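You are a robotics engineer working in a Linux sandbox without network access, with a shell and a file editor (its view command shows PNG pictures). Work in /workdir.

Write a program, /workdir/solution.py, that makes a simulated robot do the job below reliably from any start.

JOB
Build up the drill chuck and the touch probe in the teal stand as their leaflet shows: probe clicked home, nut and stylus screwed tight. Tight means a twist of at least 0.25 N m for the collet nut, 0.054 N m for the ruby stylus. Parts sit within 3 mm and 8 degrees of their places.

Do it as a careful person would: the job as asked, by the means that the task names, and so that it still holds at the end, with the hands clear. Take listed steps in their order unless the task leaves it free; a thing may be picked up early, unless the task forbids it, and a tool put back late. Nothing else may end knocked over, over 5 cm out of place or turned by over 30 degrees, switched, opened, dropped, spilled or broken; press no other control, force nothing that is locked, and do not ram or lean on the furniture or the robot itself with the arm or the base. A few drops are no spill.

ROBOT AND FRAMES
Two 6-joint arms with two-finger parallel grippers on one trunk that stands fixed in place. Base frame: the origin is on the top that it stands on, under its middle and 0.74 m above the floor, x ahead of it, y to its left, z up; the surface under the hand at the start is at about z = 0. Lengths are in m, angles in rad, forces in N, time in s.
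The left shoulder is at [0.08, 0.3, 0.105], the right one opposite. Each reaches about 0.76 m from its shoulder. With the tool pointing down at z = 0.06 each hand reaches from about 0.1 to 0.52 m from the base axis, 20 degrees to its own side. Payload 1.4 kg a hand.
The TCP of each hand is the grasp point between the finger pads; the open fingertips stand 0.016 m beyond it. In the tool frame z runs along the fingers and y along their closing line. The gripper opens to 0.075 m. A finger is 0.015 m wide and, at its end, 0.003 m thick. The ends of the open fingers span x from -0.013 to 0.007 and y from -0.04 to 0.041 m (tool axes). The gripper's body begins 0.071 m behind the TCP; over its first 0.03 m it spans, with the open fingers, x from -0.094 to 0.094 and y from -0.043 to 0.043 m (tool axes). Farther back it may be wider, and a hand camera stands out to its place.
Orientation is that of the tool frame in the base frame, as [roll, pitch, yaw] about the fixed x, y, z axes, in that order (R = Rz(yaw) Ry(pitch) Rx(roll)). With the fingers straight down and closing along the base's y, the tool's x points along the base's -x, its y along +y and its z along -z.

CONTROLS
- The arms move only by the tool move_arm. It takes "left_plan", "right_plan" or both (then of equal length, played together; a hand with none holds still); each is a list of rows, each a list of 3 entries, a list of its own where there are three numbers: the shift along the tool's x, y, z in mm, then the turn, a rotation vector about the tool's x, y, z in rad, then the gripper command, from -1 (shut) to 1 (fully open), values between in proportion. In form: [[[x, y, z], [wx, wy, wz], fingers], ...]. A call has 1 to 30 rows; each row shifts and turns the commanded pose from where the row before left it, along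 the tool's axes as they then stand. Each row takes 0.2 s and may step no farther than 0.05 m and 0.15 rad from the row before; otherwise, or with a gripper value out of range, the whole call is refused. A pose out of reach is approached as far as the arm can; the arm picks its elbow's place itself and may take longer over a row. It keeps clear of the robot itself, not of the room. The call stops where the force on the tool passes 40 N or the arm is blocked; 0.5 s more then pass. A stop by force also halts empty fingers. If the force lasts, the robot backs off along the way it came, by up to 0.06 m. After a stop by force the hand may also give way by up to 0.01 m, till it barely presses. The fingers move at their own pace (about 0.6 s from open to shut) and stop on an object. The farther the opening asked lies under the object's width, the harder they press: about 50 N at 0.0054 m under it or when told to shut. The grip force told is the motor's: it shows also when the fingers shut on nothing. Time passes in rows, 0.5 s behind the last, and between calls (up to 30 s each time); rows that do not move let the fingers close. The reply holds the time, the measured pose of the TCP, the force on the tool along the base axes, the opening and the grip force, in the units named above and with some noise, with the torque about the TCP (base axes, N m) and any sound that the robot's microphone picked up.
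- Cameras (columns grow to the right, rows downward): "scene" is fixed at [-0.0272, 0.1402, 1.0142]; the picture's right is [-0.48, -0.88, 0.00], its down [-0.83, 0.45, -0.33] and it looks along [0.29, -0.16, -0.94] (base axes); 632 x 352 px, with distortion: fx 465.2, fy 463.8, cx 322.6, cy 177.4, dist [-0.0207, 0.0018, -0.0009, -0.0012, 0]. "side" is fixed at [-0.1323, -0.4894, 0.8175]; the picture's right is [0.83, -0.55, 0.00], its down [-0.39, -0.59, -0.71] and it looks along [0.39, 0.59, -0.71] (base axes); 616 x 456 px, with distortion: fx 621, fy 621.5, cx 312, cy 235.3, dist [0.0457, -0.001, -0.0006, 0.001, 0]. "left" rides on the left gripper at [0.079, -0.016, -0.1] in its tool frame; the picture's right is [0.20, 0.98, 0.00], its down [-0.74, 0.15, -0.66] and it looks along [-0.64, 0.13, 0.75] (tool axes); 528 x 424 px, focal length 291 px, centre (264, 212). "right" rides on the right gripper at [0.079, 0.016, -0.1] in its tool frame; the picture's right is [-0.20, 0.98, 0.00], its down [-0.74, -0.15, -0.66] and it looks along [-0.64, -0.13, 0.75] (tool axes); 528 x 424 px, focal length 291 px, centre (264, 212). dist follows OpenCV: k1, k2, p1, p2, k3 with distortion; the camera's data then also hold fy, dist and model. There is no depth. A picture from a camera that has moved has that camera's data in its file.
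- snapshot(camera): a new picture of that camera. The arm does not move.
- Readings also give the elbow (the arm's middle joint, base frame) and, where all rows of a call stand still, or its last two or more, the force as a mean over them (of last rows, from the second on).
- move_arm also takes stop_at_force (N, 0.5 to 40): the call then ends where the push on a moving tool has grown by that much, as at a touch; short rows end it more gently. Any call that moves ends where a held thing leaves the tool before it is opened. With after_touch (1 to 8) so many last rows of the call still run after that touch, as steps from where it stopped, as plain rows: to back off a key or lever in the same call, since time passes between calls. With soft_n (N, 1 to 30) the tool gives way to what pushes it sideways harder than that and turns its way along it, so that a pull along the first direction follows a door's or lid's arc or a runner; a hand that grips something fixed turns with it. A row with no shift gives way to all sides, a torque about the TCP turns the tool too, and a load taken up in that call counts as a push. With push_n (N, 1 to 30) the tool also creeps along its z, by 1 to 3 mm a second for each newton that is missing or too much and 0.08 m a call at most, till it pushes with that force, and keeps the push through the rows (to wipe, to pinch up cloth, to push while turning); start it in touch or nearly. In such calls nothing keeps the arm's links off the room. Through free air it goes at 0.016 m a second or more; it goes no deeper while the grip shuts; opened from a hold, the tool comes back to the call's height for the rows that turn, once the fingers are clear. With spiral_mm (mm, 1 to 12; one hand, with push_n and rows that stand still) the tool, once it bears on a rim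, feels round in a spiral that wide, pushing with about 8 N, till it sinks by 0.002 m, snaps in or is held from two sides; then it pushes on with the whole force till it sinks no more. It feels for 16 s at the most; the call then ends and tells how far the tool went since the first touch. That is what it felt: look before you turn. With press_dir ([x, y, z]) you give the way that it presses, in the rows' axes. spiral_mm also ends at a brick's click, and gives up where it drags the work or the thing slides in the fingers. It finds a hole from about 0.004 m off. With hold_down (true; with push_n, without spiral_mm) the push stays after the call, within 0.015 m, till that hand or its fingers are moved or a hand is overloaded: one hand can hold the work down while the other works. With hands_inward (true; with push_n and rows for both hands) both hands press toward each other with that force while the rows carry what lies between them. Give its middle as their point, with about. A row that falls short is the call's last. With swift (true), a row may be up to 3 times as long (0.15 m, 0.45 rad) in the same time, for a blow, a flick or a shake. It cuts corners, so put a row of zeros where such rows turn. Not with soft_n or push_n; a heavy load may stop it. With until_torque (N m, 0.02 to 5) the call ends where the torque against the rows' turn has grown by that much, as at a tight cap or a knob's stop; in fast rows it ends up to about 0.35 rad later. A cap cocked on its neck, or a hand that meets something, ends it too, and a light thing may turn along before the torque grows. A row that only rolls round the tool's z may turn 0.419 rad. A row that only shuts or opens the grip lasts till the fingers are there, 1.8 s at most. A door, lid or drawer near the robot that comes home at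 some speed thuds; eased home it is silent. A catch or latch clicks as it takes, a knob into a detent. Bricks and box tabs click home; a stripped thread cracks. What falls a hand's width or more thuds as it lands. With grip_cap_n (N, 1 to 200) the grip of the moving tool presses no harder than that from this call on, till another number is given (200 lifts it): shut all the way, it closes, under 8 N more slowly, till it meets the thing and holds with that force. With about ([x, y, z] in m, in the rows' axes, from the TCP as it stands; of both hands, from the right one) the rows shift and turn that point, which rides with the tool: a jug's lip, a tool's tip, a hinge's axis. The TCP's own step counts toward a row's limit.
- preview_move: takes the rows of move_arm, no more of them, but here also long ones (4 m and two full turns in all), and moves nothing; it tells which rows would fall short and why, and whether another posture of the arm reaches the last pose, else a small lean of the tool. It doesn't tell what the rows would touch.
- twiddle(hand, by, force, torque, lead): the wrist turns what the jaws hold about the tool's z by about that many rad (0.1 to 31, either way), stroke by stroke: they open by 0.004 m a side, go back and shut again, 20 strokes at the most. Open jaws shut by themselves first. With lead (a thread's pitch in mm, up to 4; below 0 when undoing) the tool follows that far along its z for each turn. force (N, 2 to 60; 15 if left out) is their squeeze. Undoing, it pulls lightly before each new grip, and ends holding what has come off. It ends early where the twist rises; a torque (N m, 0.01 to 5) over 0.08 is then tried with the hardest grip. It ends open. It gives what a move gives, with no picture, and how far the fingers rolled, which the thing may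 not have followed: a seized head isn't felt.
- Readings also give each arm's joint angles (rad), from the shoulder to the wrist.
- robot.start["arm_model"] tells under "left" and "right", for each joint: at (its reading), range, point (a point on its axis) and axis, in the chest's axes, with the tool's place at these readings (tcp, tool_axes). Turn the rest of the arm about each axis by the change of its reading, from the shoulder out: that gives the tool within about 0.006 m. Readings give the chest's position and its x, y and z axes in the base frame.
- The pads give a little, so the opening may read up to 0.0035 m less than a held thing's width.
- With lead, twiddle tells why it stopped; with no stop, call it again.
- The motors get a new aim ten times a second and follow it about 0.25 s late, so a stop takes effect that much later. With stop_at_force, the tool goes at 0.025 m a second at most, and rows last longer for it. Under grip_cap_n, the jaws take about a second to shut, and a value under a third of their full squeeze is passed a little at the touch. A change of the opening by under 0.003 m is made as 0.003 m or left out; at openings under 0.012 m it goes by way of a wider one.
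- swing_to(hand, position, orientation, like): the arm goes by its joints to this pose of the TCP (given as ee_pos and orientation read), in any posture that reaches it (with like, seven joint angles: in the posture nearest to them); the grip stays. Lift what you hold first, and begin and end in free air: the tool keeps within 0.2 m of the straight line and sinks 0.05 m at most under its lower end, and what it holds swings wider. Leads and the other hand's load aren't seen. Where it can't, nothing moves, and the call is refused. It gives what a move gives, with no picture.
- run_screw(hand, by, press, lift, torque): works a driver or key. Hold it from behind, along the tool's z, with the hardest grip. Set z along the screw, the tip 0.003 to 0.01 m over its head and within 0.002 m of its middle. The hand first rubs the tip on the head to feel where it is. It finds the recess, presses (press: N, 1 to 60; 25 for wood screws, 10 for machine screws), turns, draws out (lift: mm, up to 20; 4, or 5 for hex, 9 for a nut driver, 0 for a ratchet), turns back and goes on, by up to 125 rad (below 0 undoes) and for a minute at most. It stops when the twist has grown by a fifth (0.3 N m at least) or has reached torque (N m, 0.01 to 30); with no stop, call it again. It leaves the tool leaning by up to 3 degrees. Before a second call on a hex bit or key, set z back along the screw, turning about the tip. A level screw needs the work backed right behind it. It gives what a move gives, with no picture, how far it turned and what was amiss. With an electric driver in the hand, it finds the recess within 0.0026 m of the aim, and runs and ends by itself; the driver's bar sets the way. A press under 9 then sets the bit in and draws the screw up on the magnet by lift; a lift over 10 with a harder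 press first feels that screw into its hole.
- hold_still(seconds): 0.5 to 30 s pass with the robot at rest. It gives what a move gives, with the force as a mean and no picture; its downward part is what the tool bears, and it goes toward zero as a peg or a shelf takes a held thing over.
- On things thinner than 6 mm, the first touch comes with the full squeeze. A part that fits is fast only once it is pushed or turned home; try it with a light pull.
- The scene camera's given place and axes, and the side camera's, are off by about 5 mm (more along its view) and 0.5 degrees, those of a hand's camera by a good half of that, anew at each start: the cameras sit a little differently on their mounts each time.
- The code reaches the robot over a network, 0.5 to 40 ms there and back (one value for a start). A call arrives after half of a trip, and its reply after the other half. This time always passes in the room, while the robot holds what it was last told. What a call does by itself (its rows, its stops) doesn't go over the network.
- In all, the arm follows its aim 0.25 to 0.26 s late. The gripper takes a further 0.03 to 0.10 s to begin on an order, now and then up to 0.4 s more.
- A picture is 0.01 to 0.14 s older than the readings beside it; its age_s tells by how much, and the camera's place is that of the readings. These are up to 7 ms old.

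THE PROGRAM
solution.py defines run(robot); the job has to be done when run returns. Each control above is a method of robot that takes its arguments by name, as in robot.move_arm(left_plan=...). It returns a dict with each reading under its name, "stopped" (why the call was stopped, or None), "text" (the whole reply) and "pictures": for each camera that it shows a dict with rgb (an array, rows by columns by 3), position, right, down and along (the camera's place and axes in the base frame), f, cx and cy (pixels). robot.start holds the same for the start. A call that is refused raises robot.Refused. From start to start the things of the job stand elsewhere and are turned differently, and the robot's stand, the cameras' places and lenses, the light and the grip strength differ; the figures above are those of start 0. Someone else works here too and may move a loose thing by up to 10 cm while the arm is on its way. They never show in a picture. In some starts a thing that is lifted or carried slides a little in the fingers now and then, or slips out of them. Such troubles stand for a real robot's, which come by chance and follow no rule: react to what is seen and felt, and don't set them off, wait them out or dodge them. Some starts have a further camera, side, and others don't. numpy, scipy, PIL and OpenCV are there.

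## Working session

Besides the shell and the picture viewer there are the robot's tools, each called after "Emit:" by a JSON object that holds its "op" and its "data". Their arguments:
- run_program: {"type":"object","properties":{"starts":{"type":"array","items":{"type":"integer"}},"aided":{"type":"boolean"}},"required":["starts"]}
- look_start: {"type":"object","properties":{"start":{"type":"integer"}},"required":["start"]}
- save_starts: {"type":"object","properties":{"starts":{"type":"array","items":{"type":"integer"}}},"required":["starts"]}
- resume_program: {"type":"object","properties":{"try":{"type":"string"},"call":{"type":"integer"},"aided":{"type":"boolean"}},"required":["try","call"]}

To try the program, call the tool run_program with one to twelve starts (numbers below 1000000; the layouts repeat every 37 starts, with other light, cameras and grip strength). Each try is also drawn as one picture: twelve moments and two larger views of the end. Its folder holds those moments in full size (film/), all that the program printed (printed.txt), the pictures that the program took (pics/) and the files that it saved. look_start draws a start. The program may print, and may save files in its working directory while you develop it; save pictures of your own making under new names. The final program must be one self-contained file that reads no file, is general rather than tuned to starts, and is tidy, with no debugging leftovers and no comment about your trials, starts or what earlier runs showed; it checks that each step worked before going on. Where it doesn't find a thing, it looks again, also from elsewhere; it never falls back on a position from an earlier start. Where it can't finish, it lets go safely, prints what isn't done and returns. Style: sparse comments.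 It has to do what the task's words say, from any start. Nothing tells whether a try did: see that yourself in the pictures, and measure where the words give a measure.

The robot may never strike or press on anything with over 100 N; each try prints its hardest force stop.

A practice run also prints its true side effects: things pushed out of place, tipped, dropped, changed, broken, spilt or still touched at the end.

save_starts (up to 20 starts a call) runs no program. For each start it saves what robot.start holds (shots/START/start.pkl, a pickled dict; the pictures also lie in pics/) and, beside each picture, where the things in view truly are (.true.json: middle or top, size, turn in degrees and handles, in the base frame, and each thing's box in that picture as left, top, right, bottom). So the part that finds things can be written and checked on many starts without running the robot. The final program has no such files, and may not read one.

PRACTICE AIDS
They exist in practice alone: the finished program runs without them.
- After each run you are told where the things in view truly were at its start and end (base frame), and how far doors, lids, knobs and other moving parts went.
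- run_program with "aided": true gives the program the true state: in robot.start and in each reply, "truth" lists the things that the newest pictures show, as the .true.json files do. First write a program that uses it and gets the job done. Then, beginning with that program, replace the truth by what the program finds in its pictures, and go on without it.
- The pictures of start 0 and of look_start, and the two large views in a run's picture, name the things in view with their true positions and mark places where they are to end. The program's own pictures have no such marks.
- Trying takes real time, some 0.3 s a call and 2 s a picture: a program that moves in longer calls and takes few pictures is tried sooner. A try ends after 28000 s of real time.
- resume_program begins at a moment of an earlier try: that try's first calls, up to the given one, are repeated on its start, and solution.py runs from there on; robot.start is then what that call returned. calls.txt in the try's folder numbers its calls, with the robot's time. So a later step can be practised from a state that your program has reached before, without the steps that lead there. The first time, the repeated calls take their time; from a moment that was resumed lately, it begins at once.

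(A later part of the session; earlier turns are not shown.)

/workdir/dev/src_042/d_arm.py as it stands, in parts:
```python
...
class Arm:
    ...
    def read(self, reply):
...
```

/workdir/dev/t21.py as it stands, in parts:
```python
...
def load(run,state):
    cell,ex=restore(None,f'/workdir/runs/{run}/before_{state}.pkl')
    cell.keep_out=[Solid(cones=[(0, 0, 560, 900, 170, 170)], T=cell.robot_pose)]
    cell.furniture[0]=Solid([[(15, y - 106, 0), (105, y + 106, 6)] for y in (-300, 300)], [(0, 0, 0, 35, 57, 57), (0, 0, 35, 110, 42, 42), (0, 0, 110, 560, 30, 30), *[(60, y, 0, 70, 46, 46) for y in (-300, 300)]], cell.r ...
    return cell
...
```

Emit:
{"op": "run_program", "data": {"starts": [77,120,121,122,123,124,125,126], "aided": true}}

```text
start 77: the program ran to its end; ended at 1414 s after 959 calls; force stops 0; side effects: none; picture: runs/043_start77/film.png
truly, at the start (base frame, m): collet chuck middle [0.122, 0.168, 0.019], turned 24.0 degrees; gold collet middle [0.375, 0.179, 0.016], turned 25.0 degrees; twist drill middle [0.199, -0.14, 0.052], turned -90.0 degrees; probe shank middle [0.169, 0.11, 0.02], turned -62.0 degrees; collet nut middle [0.254, -0.084, 0.032], turned -82.0 degrees; touch probe middle [0.351, -0.027, 0.02], turned -49.0 degrees; ruby stylus middle [0.261, -0.14, 0.047], turned -90.0 degrees; aluminium billet middle [0.301, -0.3, 0.018], turned -2.0 degrees; brass wedge middle [0.303, -0.219, 0.016], turned -87.0 degrees; leaflet middle [0.517, 0.14, 0.133], turned -88.0 degrees; leaflet middle [0.514, -0.48, 0.133], turned -90.0 degrees; fixed jaw middle [0.21, -0.302, 0.011], turned -92.0 degrees; sliding jaw middle [0.21, -0.238, 0.011], turned -92.0 degrees; aluminium billet middle [0.301, -0.66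, 0.018], turned 2.0 degrees; fixed jaw middle [0.21, -0.658, 0.011], turned 92.0 degrees
truly, at the end (base frame, m): collet chuck middle [0.257, 0.117, 0.071], turned 88.0 degrees; gold collet middle [0.257, 0.117, 0.124], turned -37.0 degrees; twist drill middle [0.257, 0.117, 0.156], turned -77.0 degrees; probe shank middle [0.257, 0.023, 0.064], turned 88.0 degrees; collet nut middle [0.257, 0.117, 0.133], turned -94.0 degrees; touch probe middle [0.257, 0.023, 0.132], turned 137.0 degrees; ruby stylus middle [0.257, 0.023, 0.187], turned -18.0 degrees; fixed jaw middle [0.21, -0.302, 0.011], turned -92.0 degrees; aluminium billet middle [0.301, -0.3, 0.018], turned -2.0 degrees; sliding jaw middle [0.21, -0.238, 0.011], turned -92.0 degrees; brass wedge middle [0.303, -0.219, 0.016], turned -87.0 degrees; fixed jaw middle [0.21, -0.658, 0.011], turned 92.0 degrees; leaflet middle [0.514, -0.48, 0.133], turned -90.0 degrees; aluminium billet middle [0.301, -0.66, 0.018], turned 2.0 degrees; sliding jaw middle [0.21, -0.722, 0.011], turned 92.0 degrees
The chuck is built in.
The shank is built in.
The collet is built in.
The drill is built in.
The nut holds a twist of 0.62 N m.
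The nut is built in.
The probe clicked.
The probe is built in.
The stylus holds a twist of 0.17 N m.
The stylus is built in.

start 120: the program ran to its end; ended at 1492 s after 1036 calls; force stops 0; side effects: none; picture: runs/043_start120/film.png
truly, at the start (base frame, m): collet chuck middle [0.359, -0.082, 0.022], turned 121.0 degrees; gold collet middle [0.121, -0.082, 0.016], turned 37.0 degrees; twist drill middle [0.199, -0.24, 0.052], turned -90.0 degrees; probe shank middle [0.15, 0.166, 0.02], turned 66.0 degrees; collet nut middle [0.262, -0.186, 0.032], turned -96.0 degrees; touch probe middle [0.304, 0.081, 0.02], turned -130.0 degrees; ruby stylus middle [0.261, -0.24, 0.047], turned -90.0 degrees; brass wedge middle [0.303, -0.319, 0.016], turned -87.0 degrees; aluminium billet middle [0.301, -0.4, 0.018], turned -2.0 degrees; sliding jaw middle [0.21, -0.338, 0.011], turned -92.0 degrees; fixed jaw middle [0.21, -0.402, 0.011], turned -92.0 degrees; leaflet middle [0.522, 0.015, 0.133], turned -90.0 degrees; leaflet middle [0.514, -0.58, 0.133], turned -90.0 degrees
truly, at the end (base frame, m): collet chuck middle [0.257, 0.017, 0.071], turned 88.0 degrees; twist drill middle [0.257, 0.017, 0.156], turned -10.0 degrees; probe shank middle [0.257, -0.077, 0.064], turned 88.0 degrees; collet nut middle [0.257, 0.017, 0.133], turned -90.0 degrees; touch probe middle [0.257, -0.077, 0.132], turned 123.0 degrees; ruby stylus middle [0.257, -0.077, 0.187], turned -49.0 degrees; fixed jaw middle [0.21, -0.402, 0.011], turned -92.0 degrees; aluminium billet middle [0.301, -0.4, 0.018], turned -2.0 degrees; sliding jaw middle [0.21, -0.338, 0.011], turned -92.0 degrees; brass wedge middle [0.303, -0.319, 0.016], turned -87.0 degrees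; leaflet middle [0.514, -0.58, 0.133], turned -90.0 degrees; fixed jaw middle [0.21, -0.758, 0.011], turned 92.0 degrees; aluminium billet middle [0.301, -0.76, 0.018], turned 2.0 degrees
The chuck is built in.
The shank is built in.
The collet is built in.
The drill is built in.
The nut holds a twist of 0.38 N m.
The nut is built in.
The probe clicked.
The probe is built in.
The stylus holds a twist of 0.09 N m.
The stylus is built in.

start 121: the program ran to its end; ended at 1358 s after 953 calls; force stops 0; side effects: none; picture: runs/043_start121/film.png
truly, at the start (base frame, m): collet chuck middle [0.3, 0.302, 0.022], turned 2.0 degrees; gold collet middle [0.36, 0.163, 0.016], turned 112.0 degrees; twist drill middle [0.199, -0.14, 0.052], turned -90.0 degrees; probe shank middle [0.156, 0.136, 0.02], turned 155.0 degrees; collet nut middle [0.26, -0.083, 0.032], turned -85.0 degrees; touch probe middle [0.368, 0.089, 0.02], turned 44.0 degrees; ruby stylus middle [0.261, -0.14, 0.047], turned -90.0 degrees; aluminium billet middle [0.301, -0.3, 0.018], turned -2.0 degrees; brass wedge middle [0.303, -0.219, 0.016], turned -87.0 degrees; leaflet middle [0.514, -0.48, 0.133], turned -90.0 degrees; fixed jaw middle [0.21, -0.302, 0.011], turned -92.0 degrees; sliding jaw middle [0.21, -0.238, 0.011], turned -92.0 degrees; leaflet middle [0.529, 0.095, 0.133], turned -89.0 degrees; aluminium billet middle [0.301, -0.66, 0.018], turned 2.0 degrees; fixed jaw middle [0.21, -0.658, 0.011], turned 92.0 degrees
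truly, at the end (base frame, m): collet chuck middle [0.257, 0.117, 0.071], turned -92.0 degrees; gold collet middle [0.257, 0.117, 0.124], turned 32.0 degrees; twist drill middle [0.257, 0.117, 0.156], turned -40.0 degrees; probe shank middle [0.257, 0.023, 0.064], turned -92.0 degrees; collet nut middle [0.257, 0.117, 0.133], turned -97.0 degrees; touch probe middle [0.257, 0.023, 0.132], turned 96.0 degrees; ruby stylus middle [0.257, 0.023, 0.187], turned -153.0 degrees; fixed jaw middle [0.21, -0.302, 0.011], turned -92.0 degrees; aluminium billet middle [0.301, -0.3, 0.018], turned -2.0 degrees; sliding jaw middle [0.21, -0.238, 0.011], turned -92.0 degrees; brass wedge middle [0.303, -0.219, 0.016], turned -87.0 degrees; leaflet middle [0.514, -0.48, 0.133], turned -90.0 degrees; fixed jaw middle [0.21, -0.658, 0.011], turned 92.0 degrees; aluminium billet middle [0.301, -0.66, 0.018], turned 2.0 degrees; sliding jaw middle [0.21, -0.722, 0.011], turned 92.0 degrees
The chuck is built in.
The shank is built in.
The collet is built in.
The drill is built in.
The nut holds a twist of 0.49 N m.
The nut is built in.
The probe clicked.
The probe is built in.
The stylus holds a twist of 0.18 N m.
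The stylus is built in.

start 122: the program ran to its end; ended at 1371 s after 942 calls; force stops 0; side effects: none; picture: runs/043_start122/film.png
truly, at the start (base frame, m): collet chuck middle [0.374, 0.074, 0.022], turned 74.0 degrees; gold collet middle [0.388, -0.175, 0.016], turned 152.0 degrees; twist drill middle [0.199, -0.14, 0.052], turned -90.0 degrees; probe shank middle [0.177, 0.093, 0.02], turned 99.0 degrees; collet nut middle [0.263, -0.09, 0.032], turned -87.0 degrees; touch probe middle [0.161, -0.212, 0.02], turned -105.0 degrees; ruby stylus middle [0.261, -0.14, 0.047], turned -90.0 degrees; aluminium billet middle [0.301, -0.3, 0.018], turned -2.0 degrees; brass wedge middle [0.303, -0.219, 0.016], turned -87.0 degrees; leaflet middle [0.514, -0.48, 0.133], turned -90.0 degrees; fixed jaw middle [0.21, -0.302, 0.011], turned -92.0 degrees; sliding jaw middle [0.21, -0.238, 0.011], turned -92.0 degrees; leaflet middle [0.518, 0.063, 0.133], turned -90.0 degrees; aluminium billet middle [0.301, -0.66, 0.018], turned 2.0 degrees; fixed jaw middle [0.21, -0.658, 0.011], turned 92.0 degrees
truly, at the end (base frame, m): collet chuck middle [0.257, 0.117, 0.071], turned -92.0 degrees; gold collet middle [0.257, 0.117, 0.124], turned 155.0 degrees; twist drill middle [0.257, 0.117, 0.156], turned -70.0 degrees; probe shank middle [0.257, 0.023, 0.064], turned -92.0 degrees; collet nut middle [0.257, 0.117, 0.133], turned -101.0 degrees; touch probe middle [0.257, 0.023, 0.132], turned 109.0 degrees; ruby stylus middle [0.257, 0.023, 0.187], turned -18.0 degrees; fixed jaw middle [0.21, -0.302, 0.011], turned -92.0 degrees; aluminium billet middle [0.301, -0.3, 0.018], turned -2.0 degrees; sliding jaw middle [0.21, -0.239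, 0.011], turned -91.0 degrees; brass wedge middle [0.303, -0.219, 0.016], turned -87.0 degrees; fixed jaw middle [0.21, -0.658, 0.011], turned 92.0 degrees; leaflet middle [0.514, -0.48, 0.133], turned -90.0 degrees; aluminium billet middle [0.301, -0.66, 0.018], turned 2.0 degrees; sliding jaw middle [0.21, -0.722, 0.011], turned 92.0 degrees
The chuck is built in.
The shank is built in.
The collet is built in.
The drill is built in.
The nut holds a twist of 0.54 N m.
The nut is built in.
The probe clicked.
The probe is built in.
The stylus holds a twist of 0.15 N m.
The stylus is built in.

start 123: the program ran to its end; ended at 1629 s after 1088 calls; force stops 0; side effects: none; picture: runs/043_start123/film.png
truly, at the start (base frame, m): collet chuck middle [0.364, 0.088, 0.023], turned -79.0 degrees; gold collet middle [0.18, 0.011, 0.016], turned 163.0 degrees; twist drill middle [0.199, -0.14, 0.052], turned -90.0 degrees; probe shank middle [0.153, 0.152, 0.022], turned -53.0 degrees; collet nut middle [0.277, -0.089, 0.032], turned -93.0 degrees; touch probe middle [0.402, -0.105, 0.02], turned -90.0 degrees; ruby stylus middle [0.261, -0.14, 0.047], turned -90.0 degrees; aluminium billet middle [0.301, -0.3, 0.018], turned -2.0 degrees; brass wedge middle [0.303, -0.219, 0.016], turned -87.0 degrees; leaflet middle [0.514, -0.48, 0.133], turned -90.0 degrees; fixed jaw middle [0.21, -0.302, 0.011], turned -92.0 degrees; sliding jaw middle [0.21, -0.238, 0.011], turned -92.0 degrees; leaflet middle [0.521, 0.163, 0.133], turned -81.0 degrees; aluminium billet middle [0.301, -0.66, 0.018], turned 2.0 degrees; fixed jaw middle [0.21, -0.658, 0.011], turned 92.0 degrees
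truly, at the end (base frame, m): collet chuck middle [0.257, 0.117, 0.071], turned -92.0 degrees; gold collet middle [0.257, 0.117, 0.124], turned -158.0 degrees; twist drill middle [0.257, 0.117, 0.156], turned -40.0 degrees; probe shank middle [0.257, 0.023, 0.064], turned 88.0 degrees; collet nut middle [0.257, 0.117, 0.133], turned -102.0 degrees; touch probe middle [0.257, 0.023, 0.132], turned 29.0 degrees; ruby stylus middle [0.257, 0.023, 0.187], turned -16.0 degrees; fixed jaw middle [0.21, -0.302, 0.011], turned -92.0 degrees; aluminium billet middle [0.301, -0.3, 0.018], turned -2.0 degrees; sliding jaw middle [0.21, -0.238, 0.011], turned -92.0 degrees; brass wedge middle [0.303, -0.219, 0.016], turned -87.0 degrees; fixed jaw middle [0.21, -0.658, 0.011], turned 92.0 degrees; leaflet middle [0.514, -0.48, 0.133], turned -90.0 degrees; aluminium billet middle [0.301, -0.66, 0.018], turned 2.0 degrees; sliding jaw middle [0.21, -0.722, 0.011], turned 92.0 degrees; leaflet middle [0.521, 0.163, 0.133], turned -81.0 degrees
Trouble with the chuck: the chuck isn't where it was.
The chuck is built in.
The shank is built in.
The collet is built in.
The drill is built in.
The nut holds a twist of 0.56 N m.
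The nut is built in.
Trouble with the probe: the probe slipped out of the fingers.
The probe clicked.
The probe is built in.
The stylus holds a twist of 0.13 N m.
The stylus is built in.

start 124: the program ran to its end; ended at 1564 s after 1099 calls; force stops 0; side effects: none; picture: runs/043_start124/film.png
truly, at the start (base frame, m): collet chuck middle [0.348, 0.373, 0.022], turned -112.0 degrees; gold collet middle [0.167, 0.28, 0.016], turned 145.0 degrees; twist drill middle [0.199, 0.06, 0.052], turned -90.0 degrees; probe shank middle [0.194, 0.537, 0.02], turned -130.0 degrees; collet nut middle [0.246, 0.111, 0.032], turned -108.0 degrees; touch probe middle [0.087, 0.142, 0.02], turned -56.0 degrees; ruby stylus middle [0.261, 0.06, 0.047], turned -90.0 degrees; leaflet middle [0.514, -0.28, 0.133], turned -90.0 degrees; leaflet middle [0.518, 0.25, 0.133], turned -92.0 degrees; aluminium billet middle [0.301, -0.46, 0.018], turned 2.0 degrees; aluminium billet middle [0.301, -0.1, 0.018], turned -2.0 degrees; fixed jaw middle [0.21, -0.102, 0.011], turned -92.0 degrees; brass wedge middle [0.303, -0.019, 0.016], turned -87.0 degrees; sliding jaw middle [0.21, -0.038, 0.011], turned -92.0 degrees
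truly, at the end (base frame, m): collet chuck middle [0.257, 0.317, 0.071], turned -92.0 degrees; gold collet middle [0.257, 0.317, 0.124], turned 114.0 degrees; twist drill middle [0.257, 0.317, 0.156], turned -40.0 degrees; probe shank middle [0.257, 0.223, 0.064], turned -92.0 degrees; collet nut middle [0.257, 0.317, 0.133], turned -67.0 degrees; touch probe middle [0.257, 0.223, 0.132], turned -124.0 degrees; ruby stylus middle [0.257, 0.223, 0.187], turned -91.0 degrees; leaflet middle [0.518, 0.25, 0.133], turned -92.0 degrees; leaflet middle [0.514, -0.28, 0.133], turned -90.0 degrees
The chuck is built in.
The shank is built in.
The collet is built in.
The drill is built in.
The nut holds a twist of 0.48 N m.
The nut is built in.
The probe clicked.
The probe is built in.
The stylus holds a twist of 0.14 N m.
The stylus is built in.

start 125: the program ran to its end; ended at 1728 s after 1109 calls; force stops 0; side effects: none; picture: runs/043_start125/film.png
truly, at the start (base frame, m): collet chuck middle [0.137, 0.544, 0.022], turned -116.0 degrees; gold collet middle [0.386, 0.193, 0.016], turned -51.0 degrees; twist drill middle [0.199, 0.16, 0.052], turned -90.0 degrees; probe shank middle [0.406, 0.368, 0.052], turned -9.0 degrees; collet nut middle [0.25, 0.204, 0.032], turned -88.0 degrees; touch probe middle [0.359, 0.293, 0.02], turned -19.0 degrees; ruby stylus middle [0.261, 0.16, 0.047], turned -90.0 degrees; leaflet middle [0.525, 0.336, 0.133], turned -88.0 degrees; aluminium billet middle [0.301, -0.36, 0.018], turned 2.0 degrees; leaflet middle [0.514, -0.18, 0.133], turned -90.0 degrees; fixed jaw middle [0.21, -0.358, 0.011], turned 92.0 degrees; sliding jaw middle [0.21, -0.422, 0.011], turned 92.0 degrees; brass wedge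 middle [0.303, 0.081, 0.016], turned -87.0 degrees; sliding jaw middle [0.21, 0.062, 0.011], turned -92.0 degrees; aluminium billet middle [0.301, 0.0, 0.018], turned -2.0 degrees; fixed jaw middle [0.21, -0.002, 0.011], turned -92.0 degrees
truly, at the end (base frame, m): collet chuck middle [0.257, 0.417, 0.071], turned -92.0 degrees; gold collet middle [0.257, 0.417, 0.124], turned -2.0 degrees; twist drill middle [0.257, 0.417, 0.156], turned -51.0 degrees; probe shank middle [0.257, 0.323, 0.064], turned -92.0 degrees; collet nut middle [0.257, 0.417, 0.133], turned -6.0 degrees; touch probe middle [0.257, 0.323, 0.132], turned 160.0 degrees; ruby stylus middle [0.257, 0.323, 0.187], turned -43.0 degrees; sliding jaw middle [0.21, -0.422, 0.011], turned 92.0 degrees; fixed jaw middle [0.21, -0.358, 0.011], turned 92.0 degrees; sliding jaw middle [0.21, 0.062, 0.011], turned -92.0 degrees; brass wedge middle [0.303, 0.081, 0.016], turned -87.0 degrees; aluminium billet middle [0.301, -0.36, 0.018], turned 2.0 degrees; fixed jaw middle [0.21, -0.002, 0.011], turned -92.0 degrees; aluminium billet middle [0.301, 0.0, 0.018], turned -2.0 degrees; leaflet middle [0.525, 0.336, 0.133], turned -88.0 degrees; leaflet middle [0.514, -0.18, 0.133], turned -90.0 degrees
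The chuck is built in.
The shank is built in.
Trouble with the collet: the collet isn't where it was.
The collet is built in.
The drill is built in.
The nut holds a twist of 0.49 N m.
The nut is built in.
The probe clicked.
The probe is built in.
The stylus holds a twist of 0.18 N m.
The stylus is built in.

start 126: the program ran to its end; ended at 1348 s after 930 calls; force stops 0; side effects: none; picture: runs/043_start126/film.png
truly, at the start (base frame, m): collet chuck middle [0.153, -0.048, 0.023], turned 128.0 degrees; gold collet middle [0.393, -0.078, 0.016], turned 98.0 degrees; twist drill middle [0.199, -0.14, 0.052], turned -90.0 degrees; probe shank middle [0.351, -0.006, 0.02], turned 0.0 degrees; collet nut middle [0.265, -0.092, 0.032], turned -100.0 degrees; touch probe middle [0.099, 0.142, 0.02], turned 24.0 degrees; ruby stylus middle [0.261, -0.14, 0.047], turned -90.0 degrees; aluminium billet middle [0.301, -0.3, 0.018], turned -2.0 degrees; brass wedge middle [0.303, -0.219, 0.016], turned -87.0 degrees; leaflet middle [0.514, -0.48, 0.133], turned -90.0 degrees; fixed jaw middle [0.21, -0.302, 0.011], turned -92.0 degrees; sliding jaw middle [0.21, -0.238, 0.011], turned -92.0 degrees; leaflet middle [0.527, 0.069, 0.133], turned -91.0 degrees
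truly, at the end (base frame, m): collet chuck middle [0.257, 0.117, 0.071], turned 88.0 degrees; gold collet middle [0.257, 0.118, 0.124], turned 88.0 degrees; twist drill middle [0.257, 0.118, 0.156], turned -41.0 degrees; probe shank middle [0.257, 0.023, 0.064], turned 88.0 degrees; collet nut middle [0.257, 0.117, 0.133], turned -117.0 degrees; touch probe middle [0.257, 0.023, 0.132], turned 110.0 degrees; ruby stylus middle [0.257, 0.023, 0.187], turned 27.0 degrees; fixed jaw middle [0.21, -0.302, 0.011], turned -92.0 degrees; aluminium billet middle [0.301, -0.3, 0.018], turned -2.0 degrees; sliding jaw middle [0.21, -0.238, 0.011], turned -92.0 degrees; brass wedge middle [0.303, -0.219, 0.016], turned -87.0 degrees; leaflet middle [0.514, -0.48, 0.133], turned -90.0 degrees; fixed jaw middle [0.21, -0.658, 0.011], turned 92.0 degrees; aluminium billet middle [0.301, -0.66, 0.018], turned 2.0 degrees; sliding jaw middle [0.21, -0.722, 0.011], turned 92.0 degrees
The chuck is built in.
The shank is built in.
The collet is built in.
The drill is built in.
The nut holds a twist of 0.45 N m.
The nut is built in.
The probe clicked.
The probe is built in.
The stylus holds a twist of 0.14 N m.
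The stylus is built in.
```

```bash
cd /workdir; grep -E "stroke|strain|twist|turner|press|STOP" runs/043_start120/dev.txt | cut -c1-200; for d in runs/043_*; do echo $d; grep -E "TROUBLE|shove |rescue [a-z]|no way|held up|travel stopped|put down|END|search|STOP" $d/dev.txt | grep -v "twist against\|torque" | cut -c1-170; done
```

```text
  turner left lean 18.0 span 130.0
  turner right lean 10.0 span 149.0
  turner left lean 26.0 span 130.0
   stroke 130.0 None 0.06 40.7 [ 1.4 -0.7  2.7]
   stroke 260.0 None 0.1 40.3 [-3.2  1.4 -0.1]
   stroke 389.0 None 0.1 41.0 [ 0.6 -2.3  2.8]
   stroke 519.0 None 0.11 41.0 [-2.6  2.  -0.8]
   stroke 649.0 None 0.13 40.3 [-3.9  2.5  0.1]
   stroke 779.0 None 0.11 41.0 [-4.   3.8  0.2]
   stroke 908.0 None 0.11 41.0 [-2.3  1.7 -0.5]
   stroke 1038.0 None 0.17 40.3 [-4.3  5.1 -0.1]
   STOP 619 stopped in row 15 (left hand): the torque grew by the amount asked; the commanded pose is now the measured one
   stroke 1105.0 stopped in row 15 (left hand): the torque grew by the amount asked; the commanded pose is now the measured one -0.02 40.3 [-0.1  0.3  0. ]
      strain [ 0.    0.03  0.06  0.06  0.07  0.1   0.12  0.03  0.06  0.1   0.06 -0.01  0.01  0.02] 51.1
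      strain [0.   0.15 0.29 0.25 0.2  0.18 0.08 0.24 0.68 0.39 0.39 0.31] 40.3
   twist 0.383 
  turner right lean 18.0 span 120.0
   press 4 [ -3.5 -51.2 148.5] [-0.9 -0.1  4.5] None 
   press 7 [ -3.6 -51.3 148.4] [0.5 1.7 7.3] None 
   press 10 [ -3.5 -51.4 148.2] [-1.  -1.2  8. ] None 
   press 13 [ -3.4 -51.3 147.4] [-0.2 -0.7 11.7] None 
   press 16 [ -3.6 -51.6 143.9] [-0.4  1.6 12.8] None heard: snap
  turner right lean 26.0 span 100.0
   stroke 100.0 None 0.07 13.3 [-0.6 -2.6 -0.2]
   stroke 200.0 None 0.13 13.3 [-1.9 -4.9 -0.3]
   stroke 299.0 None 0.04 13.3 [-0.1 -1.6  0.3]
   stroke 399.0 None 0.09 13.3 [-0.1 -2.9  0.7]
   stroke 499.0 None 0.07 13.3 [-1.3 -2.  -0.1]
   stroke 598.0 None 0.09 13.3 [0.8 0.7 1.2]
   stroke 698.0 None 0.06 13.3 [2.9 1.5 3. ]
   stroke 798.0 None 0.12 13.3 [ 0.  -2.5 -0.3]
   stroke 897.0 None 0.1 13.7 [-2.6 -4.1  0.5]
   stroke 997.0 None 0.06 13.3 [ 0.1 -0.9  0.7]
   stroke 1097.0 None 0.05 13.3 [2.3 1.4 3.2]
   stroke 1175.0 None 0.13 13.3 [ 0.  -1.7 -0.5]
      strain [ 0.    0.03  0.05  0.05  0.1   0.04  0.04  0.07  0.07  0.06  0.03  0.01  0.02 -0.01] 24.5
      strain [0.   0.05 0.13 0.13 0.13 0.1  0.13 0.13 0.12 0.13 0.14 0.09 0.1  0.15] 13.3
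   twist 0.089 
runs/043_start120
state before_rescue clock 123.0
  put down [118.7 -45.3  23. ] [ 0.29 -0.96  0.02] 13.9
  put down [-208.8  -93.4   20. ] [0.96 0.29 0.  ] 17.2
END 1491.7 1036 1795
runs/043_start121
state before_rescue clock 120.8
  held up tcp [98.5 75.3 45. ] miss [ 0.9 -0.1  3.9  6.2 -2.9 -2.2] lag [-2.5 -7.6  2.7 -5.1 -2.4  0.4] [ 2.  -0.3  3.5] F [ 0.1 -0.6 -0.7] open 36.0
END 1358.4 953 1583
runs/043_start122
state before_rescue clock 112.2
END 1371.4 942 1585
runs/043_start123
  travel stopped right out of reach
  travel stopped right out of reach
  travel stopped right out of reach
state before_rescue clock 140.3
  put down [ 28.  299.6  23. ] [-0.49  0.87  0.02] 17.4
TROUBLE chuck 217.6 the chuck isn't where it was 
 search chuck [0.0347 0.2998 0.0234]
  put down [-147.    27.4   22.9] [ 0.53 -0.84  0.07] 16.2
   STOP 707 stopped in row 9 (right hand): the held thing left the tool; the commanded pose is now the measured one
TROUBLE probe 1041.9 the probe slipped out of the fingers 
 search probe [ 0.1289 -0.1024  0.0503]
  put down [ 151.7 -162.4   20. ] [-0.04 -1.    0.  ] 17.2
 search probe [ 0.1517 -0.1624  0.02  ]
END 1629.3 1088 1819
runs/043_start124
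state before_rescue clock 123.9
  put down [121.2 269.6  23. ] [-0.91  0.42  0.02] 16.2
 search chuck [0.1212 0.2696 0.023 ]
  put down [-81.6 260.1  22.9] [-1.   -0.05  0.07] 16.2
 search shank [-0.0816  0.2601  0.0229]
   STOP 806 stopped in row 28 (right hand): the arm was blocked; the commanded pose is now the measured one
END 1563.9 1099 1764
runs/043_start125
state before_rescue clock 176.5
  put down [-145.3  189.7   23. ] [-0.78 -0.63  0.02] 17.1
 search shank None
  put down [-177.9  140.    22.9] [-0.95  0.32  0.07] 16.2
 search shank [-0.1779  0.14    0.0229]
TROUBLE collet 691.3 the collet isn't where it was 
 search collet [ 0.1137 -0.1786 -0.0003]
  put down [-104.8   94.    20. ] [-0.39  0.92  0.  ] 16.0
END 1727.8 1109 2054
runs/043_start126
state before_rescue clock 118.7
  put down [124.  -49.4  22.9] [-0.2  -0.98  0.07] 15.9
END 1348.5 930 1548
runs/043_start77
state before_rescue clock 118.5
  put down [-125.7   18.4   22.9] [ 0.24 -0.97  0.07] 15.9
END 1413.5 959 1685
```

```bash
cd /workdir && grep -E "probe true|stylus true|twist" runs/043_start120/dev.txt | tail -9 | cut -c1-150; grep -B8 -A12 "STOP 806" runs/043_start124/dev.txt | cut -c1-200; python - <<'E'
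import pickle,numpy as np
L=pickle.load(open('runs/043_start123/log.pkl','rb'))
for i,(n,k,r) in enumerate(L[:80]):
    if 'out of reach' in r.get('text',''): print(i,n,r['right_joint angles'],r['right_ee_pos'],[l for l in r['text'].splitlines() if 'out of reach' in l][0][:400])
L=pickle.load(open('runs/043_start124/log.pkl','rb'))
for i in range(803,809):
    n,k,r=L[i];print(i,n,{a:len(b) if isinstance(b,list) else b for a,b in k.items()},r.get('right_joint angles'),r.get('right_ee_pos'),r.get('right_contact_force'),r.get('right_opening'),r.get('stopped'))
E
```

```text
    probe true [  0.  -47.5 132. ] 1 126.0 mine-true (array([0.3, 0.8, 0.2]), 1)
    stylus true [ -1.  -44.5 205. ] 0 -49.0 mine-true (array([0.2, 0. , 0.6]), 0)
    stylus true [  1.  -48.5 196. ] 0 -50.0 mine-true (array([0.4, 0.1, 0.6]), 1)
    stylus true [  0.  -47.5 189. ] 0 -49.0 mine-true (array([-0.2, -0.6,  0.5]), 1)
    stylus true [  0.  -47.5 189. ] 0 -49.0 mine-true (array([-0.2,  0.1,  0.8]), 0)
   twist 0.089 
    probe true [  0.  -47.5 132. ] 0 123.0 mine-true (array([-0.2,  0.3,  0.5]), 0)
    stylus true [  0.  -47.5 187. ] 0 -49.0 mine-true (array([-0.2,  0.1,  2.8]), 0)
    stylus true [  0.  -47.5 187. ] 0 -49.0 mine-true (array([0.2, 0.2, 0.4]), 0)
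    probe true [  1.  -46.5 156. ] 5 -85.0 mine-true (array([ 0.6, -0.1,  2.1]), 5)
  host 0.83 [-0.1 -0.1  0.  -0.3 -0.1 -0. ]
  sight 1 0.94 [-0.4  0.4  0.   6.3 -0.  -0. ]
    probe true [ -1.  -48.5 145. ] 1 -85.0 mine-true (array([0.7, 0.7, 2.4]), 0)
  hover tcp [ -4.2 -52.3 144.4] miss [-0.3  0.1  1.   2.6 -0.6 -0.1] lag [-1.  -6.8  6.2  6.3 -3.1 -6.9] [ 0.2 -2.3 -0.1] F [-0.7  0.6 -2.5] open 38.9
     low [ 0.6 -0.2 12.7] [0.6 2.8] 2.6 [-0.3 -0.1 -2.2]
     low [ 0.3  0.  12.5] [-0.3 -1.4] 5.1 [-0.4  0.2 -1.1]
  height 128.5
   STOP 806 stopped in row 28 (right hand): the arm was blocked; the commanded pose is now the measured one
  wiggled [ -1.    1.7 124.2] [0.8 1.7 0.5]
  host 0.81 [ 0.   0.1  0.  -0.9  0.3 -0. ]
  sight 1 0.94 [ 1.7 -0.  -0.  20.2  8.6 -0.5]
    probe true [  0.  -47.5 136. ] 2 -84.0 mine-true (array([0.8, 1. , 2.1]), 2)
  height [  0.2   1.2 121.6]
  standing 1 [(np.float64(0.96), np.float64(120.4)), (np.float64(0.96), np.float64(120.9))] [  0.6 -46.4 120.4] [15.6 -9.6]
    probe true [  0.  -47.5 136. ] 2 -84.0 mine-true (array([0.9, 0.9, 0.9]), 1)
  turner left lean 18.0 span 100.0
   press 4 [ -3.8 -45.6 148.9] [-0.1 -0.6  3. ] None 
   press 7 [ -3.8 -45.6 148.9] [ 0.  -0.2  5.8] None 
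   press 10 [ -3.7 -45.7 148.9] [-0.7  0.9  7.8] None 
   press 13 [ -3.6 -45.5 148.5] [ 0.7  0.3 10.8] None 
54 move_arm [2.417, -0.141, 0.0, 1.452, 1.155, 1.998, 0.836] [-0.1615, -0.0514, 0.2824] right hand out of reach, approached as far as the arm can: row 7 (row 7: the arm would meet the robot's body; short by 0.024 m and 0.087 rad)
55 move_arm [2.417, -0.141, 0.0, 1.452, 1.155, 1.998, 0.836] [-0.1615, -0.0515, 0.2824] right hand out of reach, approached as far as the arm can: row 1 (row 1: the arm would meet the robot's body; short by 0.019 m and 0.07 rad)
56 move_arm [2.417, -0.141, 0.0, 1.452, 1.155, 1.998, 0.836] [-0.1615, -0.0514, 0.2824] right hand out of reach, approached as far as the arm can: row 1 (row 1: the arm would meet the robot's body; short by 0.019 m and 0.07 rad)
803 move_arm {'right_plan': 1} [1.36, 0.443, 0.0, 1.897, -0.56, 2.246, 0.143] [0.2716, 0.2119, 0.1298] [-0.3, -0.1, -2.2] 0.0389 None
804 move_arm {'right_plan': 1} [1.36, 0.445, 0.0, 1.901, -0.567, 2.248, 0.143] [0.271, 0.2122, 0.1295] [-0.4, 0.2, -1.1] 0.0389 None
805 move_arm {'right_plan': 1} [1.358, 0.447, 0.0, 1.901, -0.569, 2.244, 0.138] [0.2719, 0.2122, 0.129] [-0.5, -5.4, 0.1] 0.0389 None
806 move_arm {'right_plan': 28} [1.354, 0.452, 0.0, 1.902, -0.557, 2.227, 0.161] [0.2705, 0.2129, 0.1224] [0.8, 1.7, 0.5] 0.0389 stopped in row 28 (right hand): the arm was blocked; the commanded pose is now the measured one
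807 move_arm {'right_plan': 1} [1.354, 0.452, 0.0, 1.902, -0.557, 2.227, 0.159] [0.2705, 0.2129, 0.1222] [0.3, -0.2, 1.0] 0.0389 None
808 hold_still {'seconds': 0.5} [1.354, 0.452, 0.0, 1.902, -0.557, 2.227, 0.159] [0.2705, 0.2129, 0.1222] [0.4, 0.3, -0.1] 0.0389 None
```

```bash
cd /workdir && cat > dev/t35.py <<'E'
import re,glob,sys
for f in sorted(sum((glob.glob('/workdir/runs/%s_start*/dev.txt'%r) for r in sys.argv[1:]),[])):
    t=open(f).read();out=[f.split('/')[-2]]
    for part,host in (('nut','chuck'),('stylus','probe')):
        i=t.find('===== '+part)
        if i<0: continue
        j=t.find('=====',i+10);j=len(t) if j<0 else j
        s=t[i:j];k=s.rfind('  turner')
        if k<0: continue
        yaw=lambda n,txt:[float(m) for m in re.findall(r'    %s true \[.*?\] \d+ (-?[\d.]+)'%n,txt)]
        try:
            a=yaw(part,t[:i+k])[-1];b=yaw(part,s[k:])[-1];h0=yaw(host,t[:i+k])[-1];h1=yaw(host,s[k:])[-1]
        except IndexError: continue
        w=lambda x:(x+180)%360-180
        st=re.findall(r'stroke ([\d.]+) (None|stopped)',s[k:]);tw=re.findall(r'twist ([\d.-]+)',s[k:])
        out.append('| %s rel %4d host %4d last %s %s twist %s'%(part,w(a-b-(h0-h1)),w(h0-h1),st[-1][0],st[-1][1][:4],','.join(tw)))
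    print(*out)
E
python dev/t35.py 039 040 043
```

```text
039_start0 | nut rel   19 host   -1 last 1098.0 stop twist 0.534 | stylus rel    1 host   71 last 1175.0 None twist 0.154
039_start23 | nut rel   18 host    3 last 1107.0 stop twist 0.398 | stylus rel    0 host   32 last 1175.0 None twist 0.14
039_start25 | nut rel   17 host    1 last 1101.0 stop twist 0.444 | stylus rel    1 host   68 last 1175.0 None twist 0.135
039_start26 | nut rel   24 host    0 last 1099.0 stop twist 0.599 | stylus rel    0 host   89 last 1175.0 None twist 0.184
039_start27 | nut rel   20 host    0 last 1098.0 stop twist 0.554 | stylus rel   15 host   78 last 1175.0 None twist 0.173
039_start31 | nut rel   20 host    0 last 1140.0 stop twist 0.339,0.36,0.515 | stylus rel    1 host    8 last 1175.0 None twist 0.134
039_start5 | nut rel   17 host    0 last 1107.0 stop twist 0.488 | stylus rel    0 host  103 last 1214.0 None twist 0.141
039_start8 | nut rel   20 host    3 last 1103.0 stop twist 0.563 | stylus rel   -1 host   34 last 1175.0 None twist 0.139
040_start38 | nut rel   19 host    0 last 1106.0 stop twist 0.513 | stylus rel    1 host   75 last 1175.0 None twist 0.153
040_start39 | nut rel   18 host    0 last 1094.0 stop twist 0.498 | stylus rel    0 host  112 last 1175.0 None twist 0.135
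040_start40 | nut rel   18 host    0 last 1108.0 stop twist 0.425 | stylus rel    1 host   38 last 1175.0 None twist 0.121
040_start41
040_start43 | nut rel   18 host    0 last 1102.0 stop twist 0.551 | stylus rel    1 host   87 last 1175.0 None twist 0.138
040_start55 | nut rel   20 host    1 last 1102.0 stop twist 0.508 | stylus rel   -2 host   22 last 1175.0 None twist 0.134
040_start62
040_start64 | nut rel   21 host    0 last 1102.0 stop twist 0.527 | stylus rel    1 host   76 last 1174.0 None twist 0.115
040_start66 | nut rel   17 host    1 last 1097.0 stop twist 0.524 | stylus rel    0 host   61 last 1264.0 None twist -0.008,0.054,0.125
040_start69 | nut rel   18 host    0 last 1098.0 stop twist 0.471 | stylus rel    0 host   73 last 1175.0 None twist 0.145
040_start71 | nut rel   22 host    0 last 1102.0 stop twist 0.561 | stylus rel   -1 host   32 last 1175.0 None twist 0.168
040_start73 | nut rel   19 host    1 last 1108.0 stop twist 0.576 | stylus rel    0 host   25 last 1175.0 None twist 0.123
043_start120 | nut rel   16 host    0 last 1105.0 stop twist 0.383 | stylus rel   -3 host    3 last 1175.0 None twist 0.089
043_start121 | nut rel   17 host    0 last 1096.0 stop twist 0.493 | stylus rel    0 host   95 last 1175.0 None twist 0.183
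043_start122 | nut rel   20 host    0 last 1102.0 stop twist 0.536 | stylus rel    0 host   70 last 1175.0 None twist 0.147
043_start123 | nut rel   19 host    0 last 1095.0 stop twist 0.562 | stylus rel   -1 host   72 last 1175.0 None twist 0.126
043_start124 | nut rel   19 host    0 last 1113.0 stop twist 0.484 | stylus rel   -1 host   40 last 1175.0 None twist 0.14
043_start125 | nut rel   18 host    0 last 1096.0 stop twist 0.494 | stylus rel    0 host   71 last 1175.0 None twist 0.18
043_start126 | nut rel   17 host    0 last 1107.0 stop twist 0.454 | stylus rel    0 host   28 last 1175.0 None twist 0.142
043_start77 | nut rel   21 host    0 last 1095.0 stop twist 0.617 | stylus rel   -1 host   85 last 1175.0 None twist 0.167
```

```bash
cd /workdir && python - <<'E'
import pickle,numpy as np,glob,re
for d in sorted(glob.glob('runs/043_start*'))+['runs/039_start31','runs/040_start55','runs/040_start66','runs/040_start73']:
    L=pickle.load(open(d+'/log.pkl','rb'))
    o=[];full=[]
    for i,(n,k,r) in enumerate(L):
        if n=='move_arm' and 'left_opening' in r:
            s='left' if 'left_plan' in k else 'right'
            if k.get('grip_cap_n')==22: o.append((r[s+'_grasp_force'],r[s+'_opening']*1000,L[i+2][2].get(s+'_grasp_force'),L[i+2][2].get(s+'_opening',0)*1000))
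            if r[s+'_opening']>.03 and k[s+'_plan'][-1][2]==-1: full.append(r[s+'_grasp_force'])
    t=open(d+'/dev.txt').read()
    print(d,np.mean(o,0).round(1),np.percentile(full,[50,95]),re.findall(r'turner.*',t)[-1],re.findall(r'strain (.*)',t)[-1])
E
```

```text
runs/043_start120 [20.4 13.7 18.9 13.3] [55.8 56.5] turner right lean 26.0 span 100.0 [0.   0.05 0.13 0.13 0.13 0.1  0.13 0.13 0.12 0.13 0.14 0.09 0.1  0.15] 13.3
runs/043_start121 [19.3 13.9 19.5 13.6] [50.6 51.4] turner left lean 26.0 span 110.0 [0.   0.17 0.24 0.22 0.23 0.2  0.18 0.17 0.2  0.17 0.17 0.16 0.15 0.14] 13.4
runs/043_start122 [20.8 14.  20.3 13.7] [56.6 57.3] turner left lean 26.0 span 110.0 [0.   0.21 0.18 0.17 0.16 0.18 0.21 0.2  0.15 0.2  0.17 0.13 0.12 0.12] 13.3
runs/043_start123 [20.  13.8 20.  13.5] [55.6   56.345] turner left lean 26.0 span 110.0 [0.   0.13 0.18 0.18 0.19 0.15 0.16 0.04 0.13 0.16 0.23 0.12 0.13 0.14] 13.3
runs/043_start124 [20.1 13.9 19.9 13.7] [55.6 56.4] turner left lean 34.0 span 80.0 [ 0.   -0.    0.25  0.2   0.22  0.16  0.15  0.    0.17  0.12  0.11  0.09  0.08  0.06] 14.0
runs/043_start125 [19.7 13.9 19.5 13.9] [51.8 52.4] turner left lean 26.0 span 70.0 [0.   0.15 0.18 0.24 0.15 0.17 0.28 0.23 0.13 0.28 0.18 0.16 0.14 0.15] 13.6
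runs/043_start126 [19.7 14.  19.9 13.7] [54.8 55.4] turner left lean 26.0 span 110.0 [0.   0.05 0.16 0.18 0.21 0.24 0.17 0.13 0.24 0.18 0.18 0.17 0.13 0.15] 13.3
runs/043_start77 [18.  13.9 17.9 13.7] [59.7 60.4] turner left lean 26.0 span 110.0 [0.   0.12 0.24 0.26 0.22 0.19 0.2  0.2  0.27 0.2  0.27 0.15 0.13 0.13] 13.5
runs/039_start31 [17.3 13.9 17.5 13.5] [57.3 58.4] turner left lean 34.0 span 100.0 [ 0.    0.12 -0.03  0.2   0.24  0.14  0.13  0.14  0.14  0.18  0.15  0.15  0.15  0.11] 13.6
runs/040_start55 [19.1 13.9 19.2 13.7] [51.8 52.5] turner left lean 26.0 span 70.0 [0.   0.2  0.13 0.19 0.18 0.19 0.13 0.07 0.13 0.1  0.04 0.04 0.05 0.03] 14.0
runs/040_start66 [17.5 14.  18.  13.9] [58.1 59.4] turner left lean 26.0 span 110.0 [ 0.    0.19  0.22  0.13  0.18  0.12  0.17  0.18  0.    0.13  0.05 -0.12 -0.01  0.04] 13.8
runs/040_start73 [19.3 13.8 19.5 13.6] [49.7 50.4] turner right lean 34.0 span 120.0 [0.   0.11 0.05 0.08 0.09 0.05 0.12 0.16 0.21 0.18 0.18 0.14 0.14 0.13] 13.3
```

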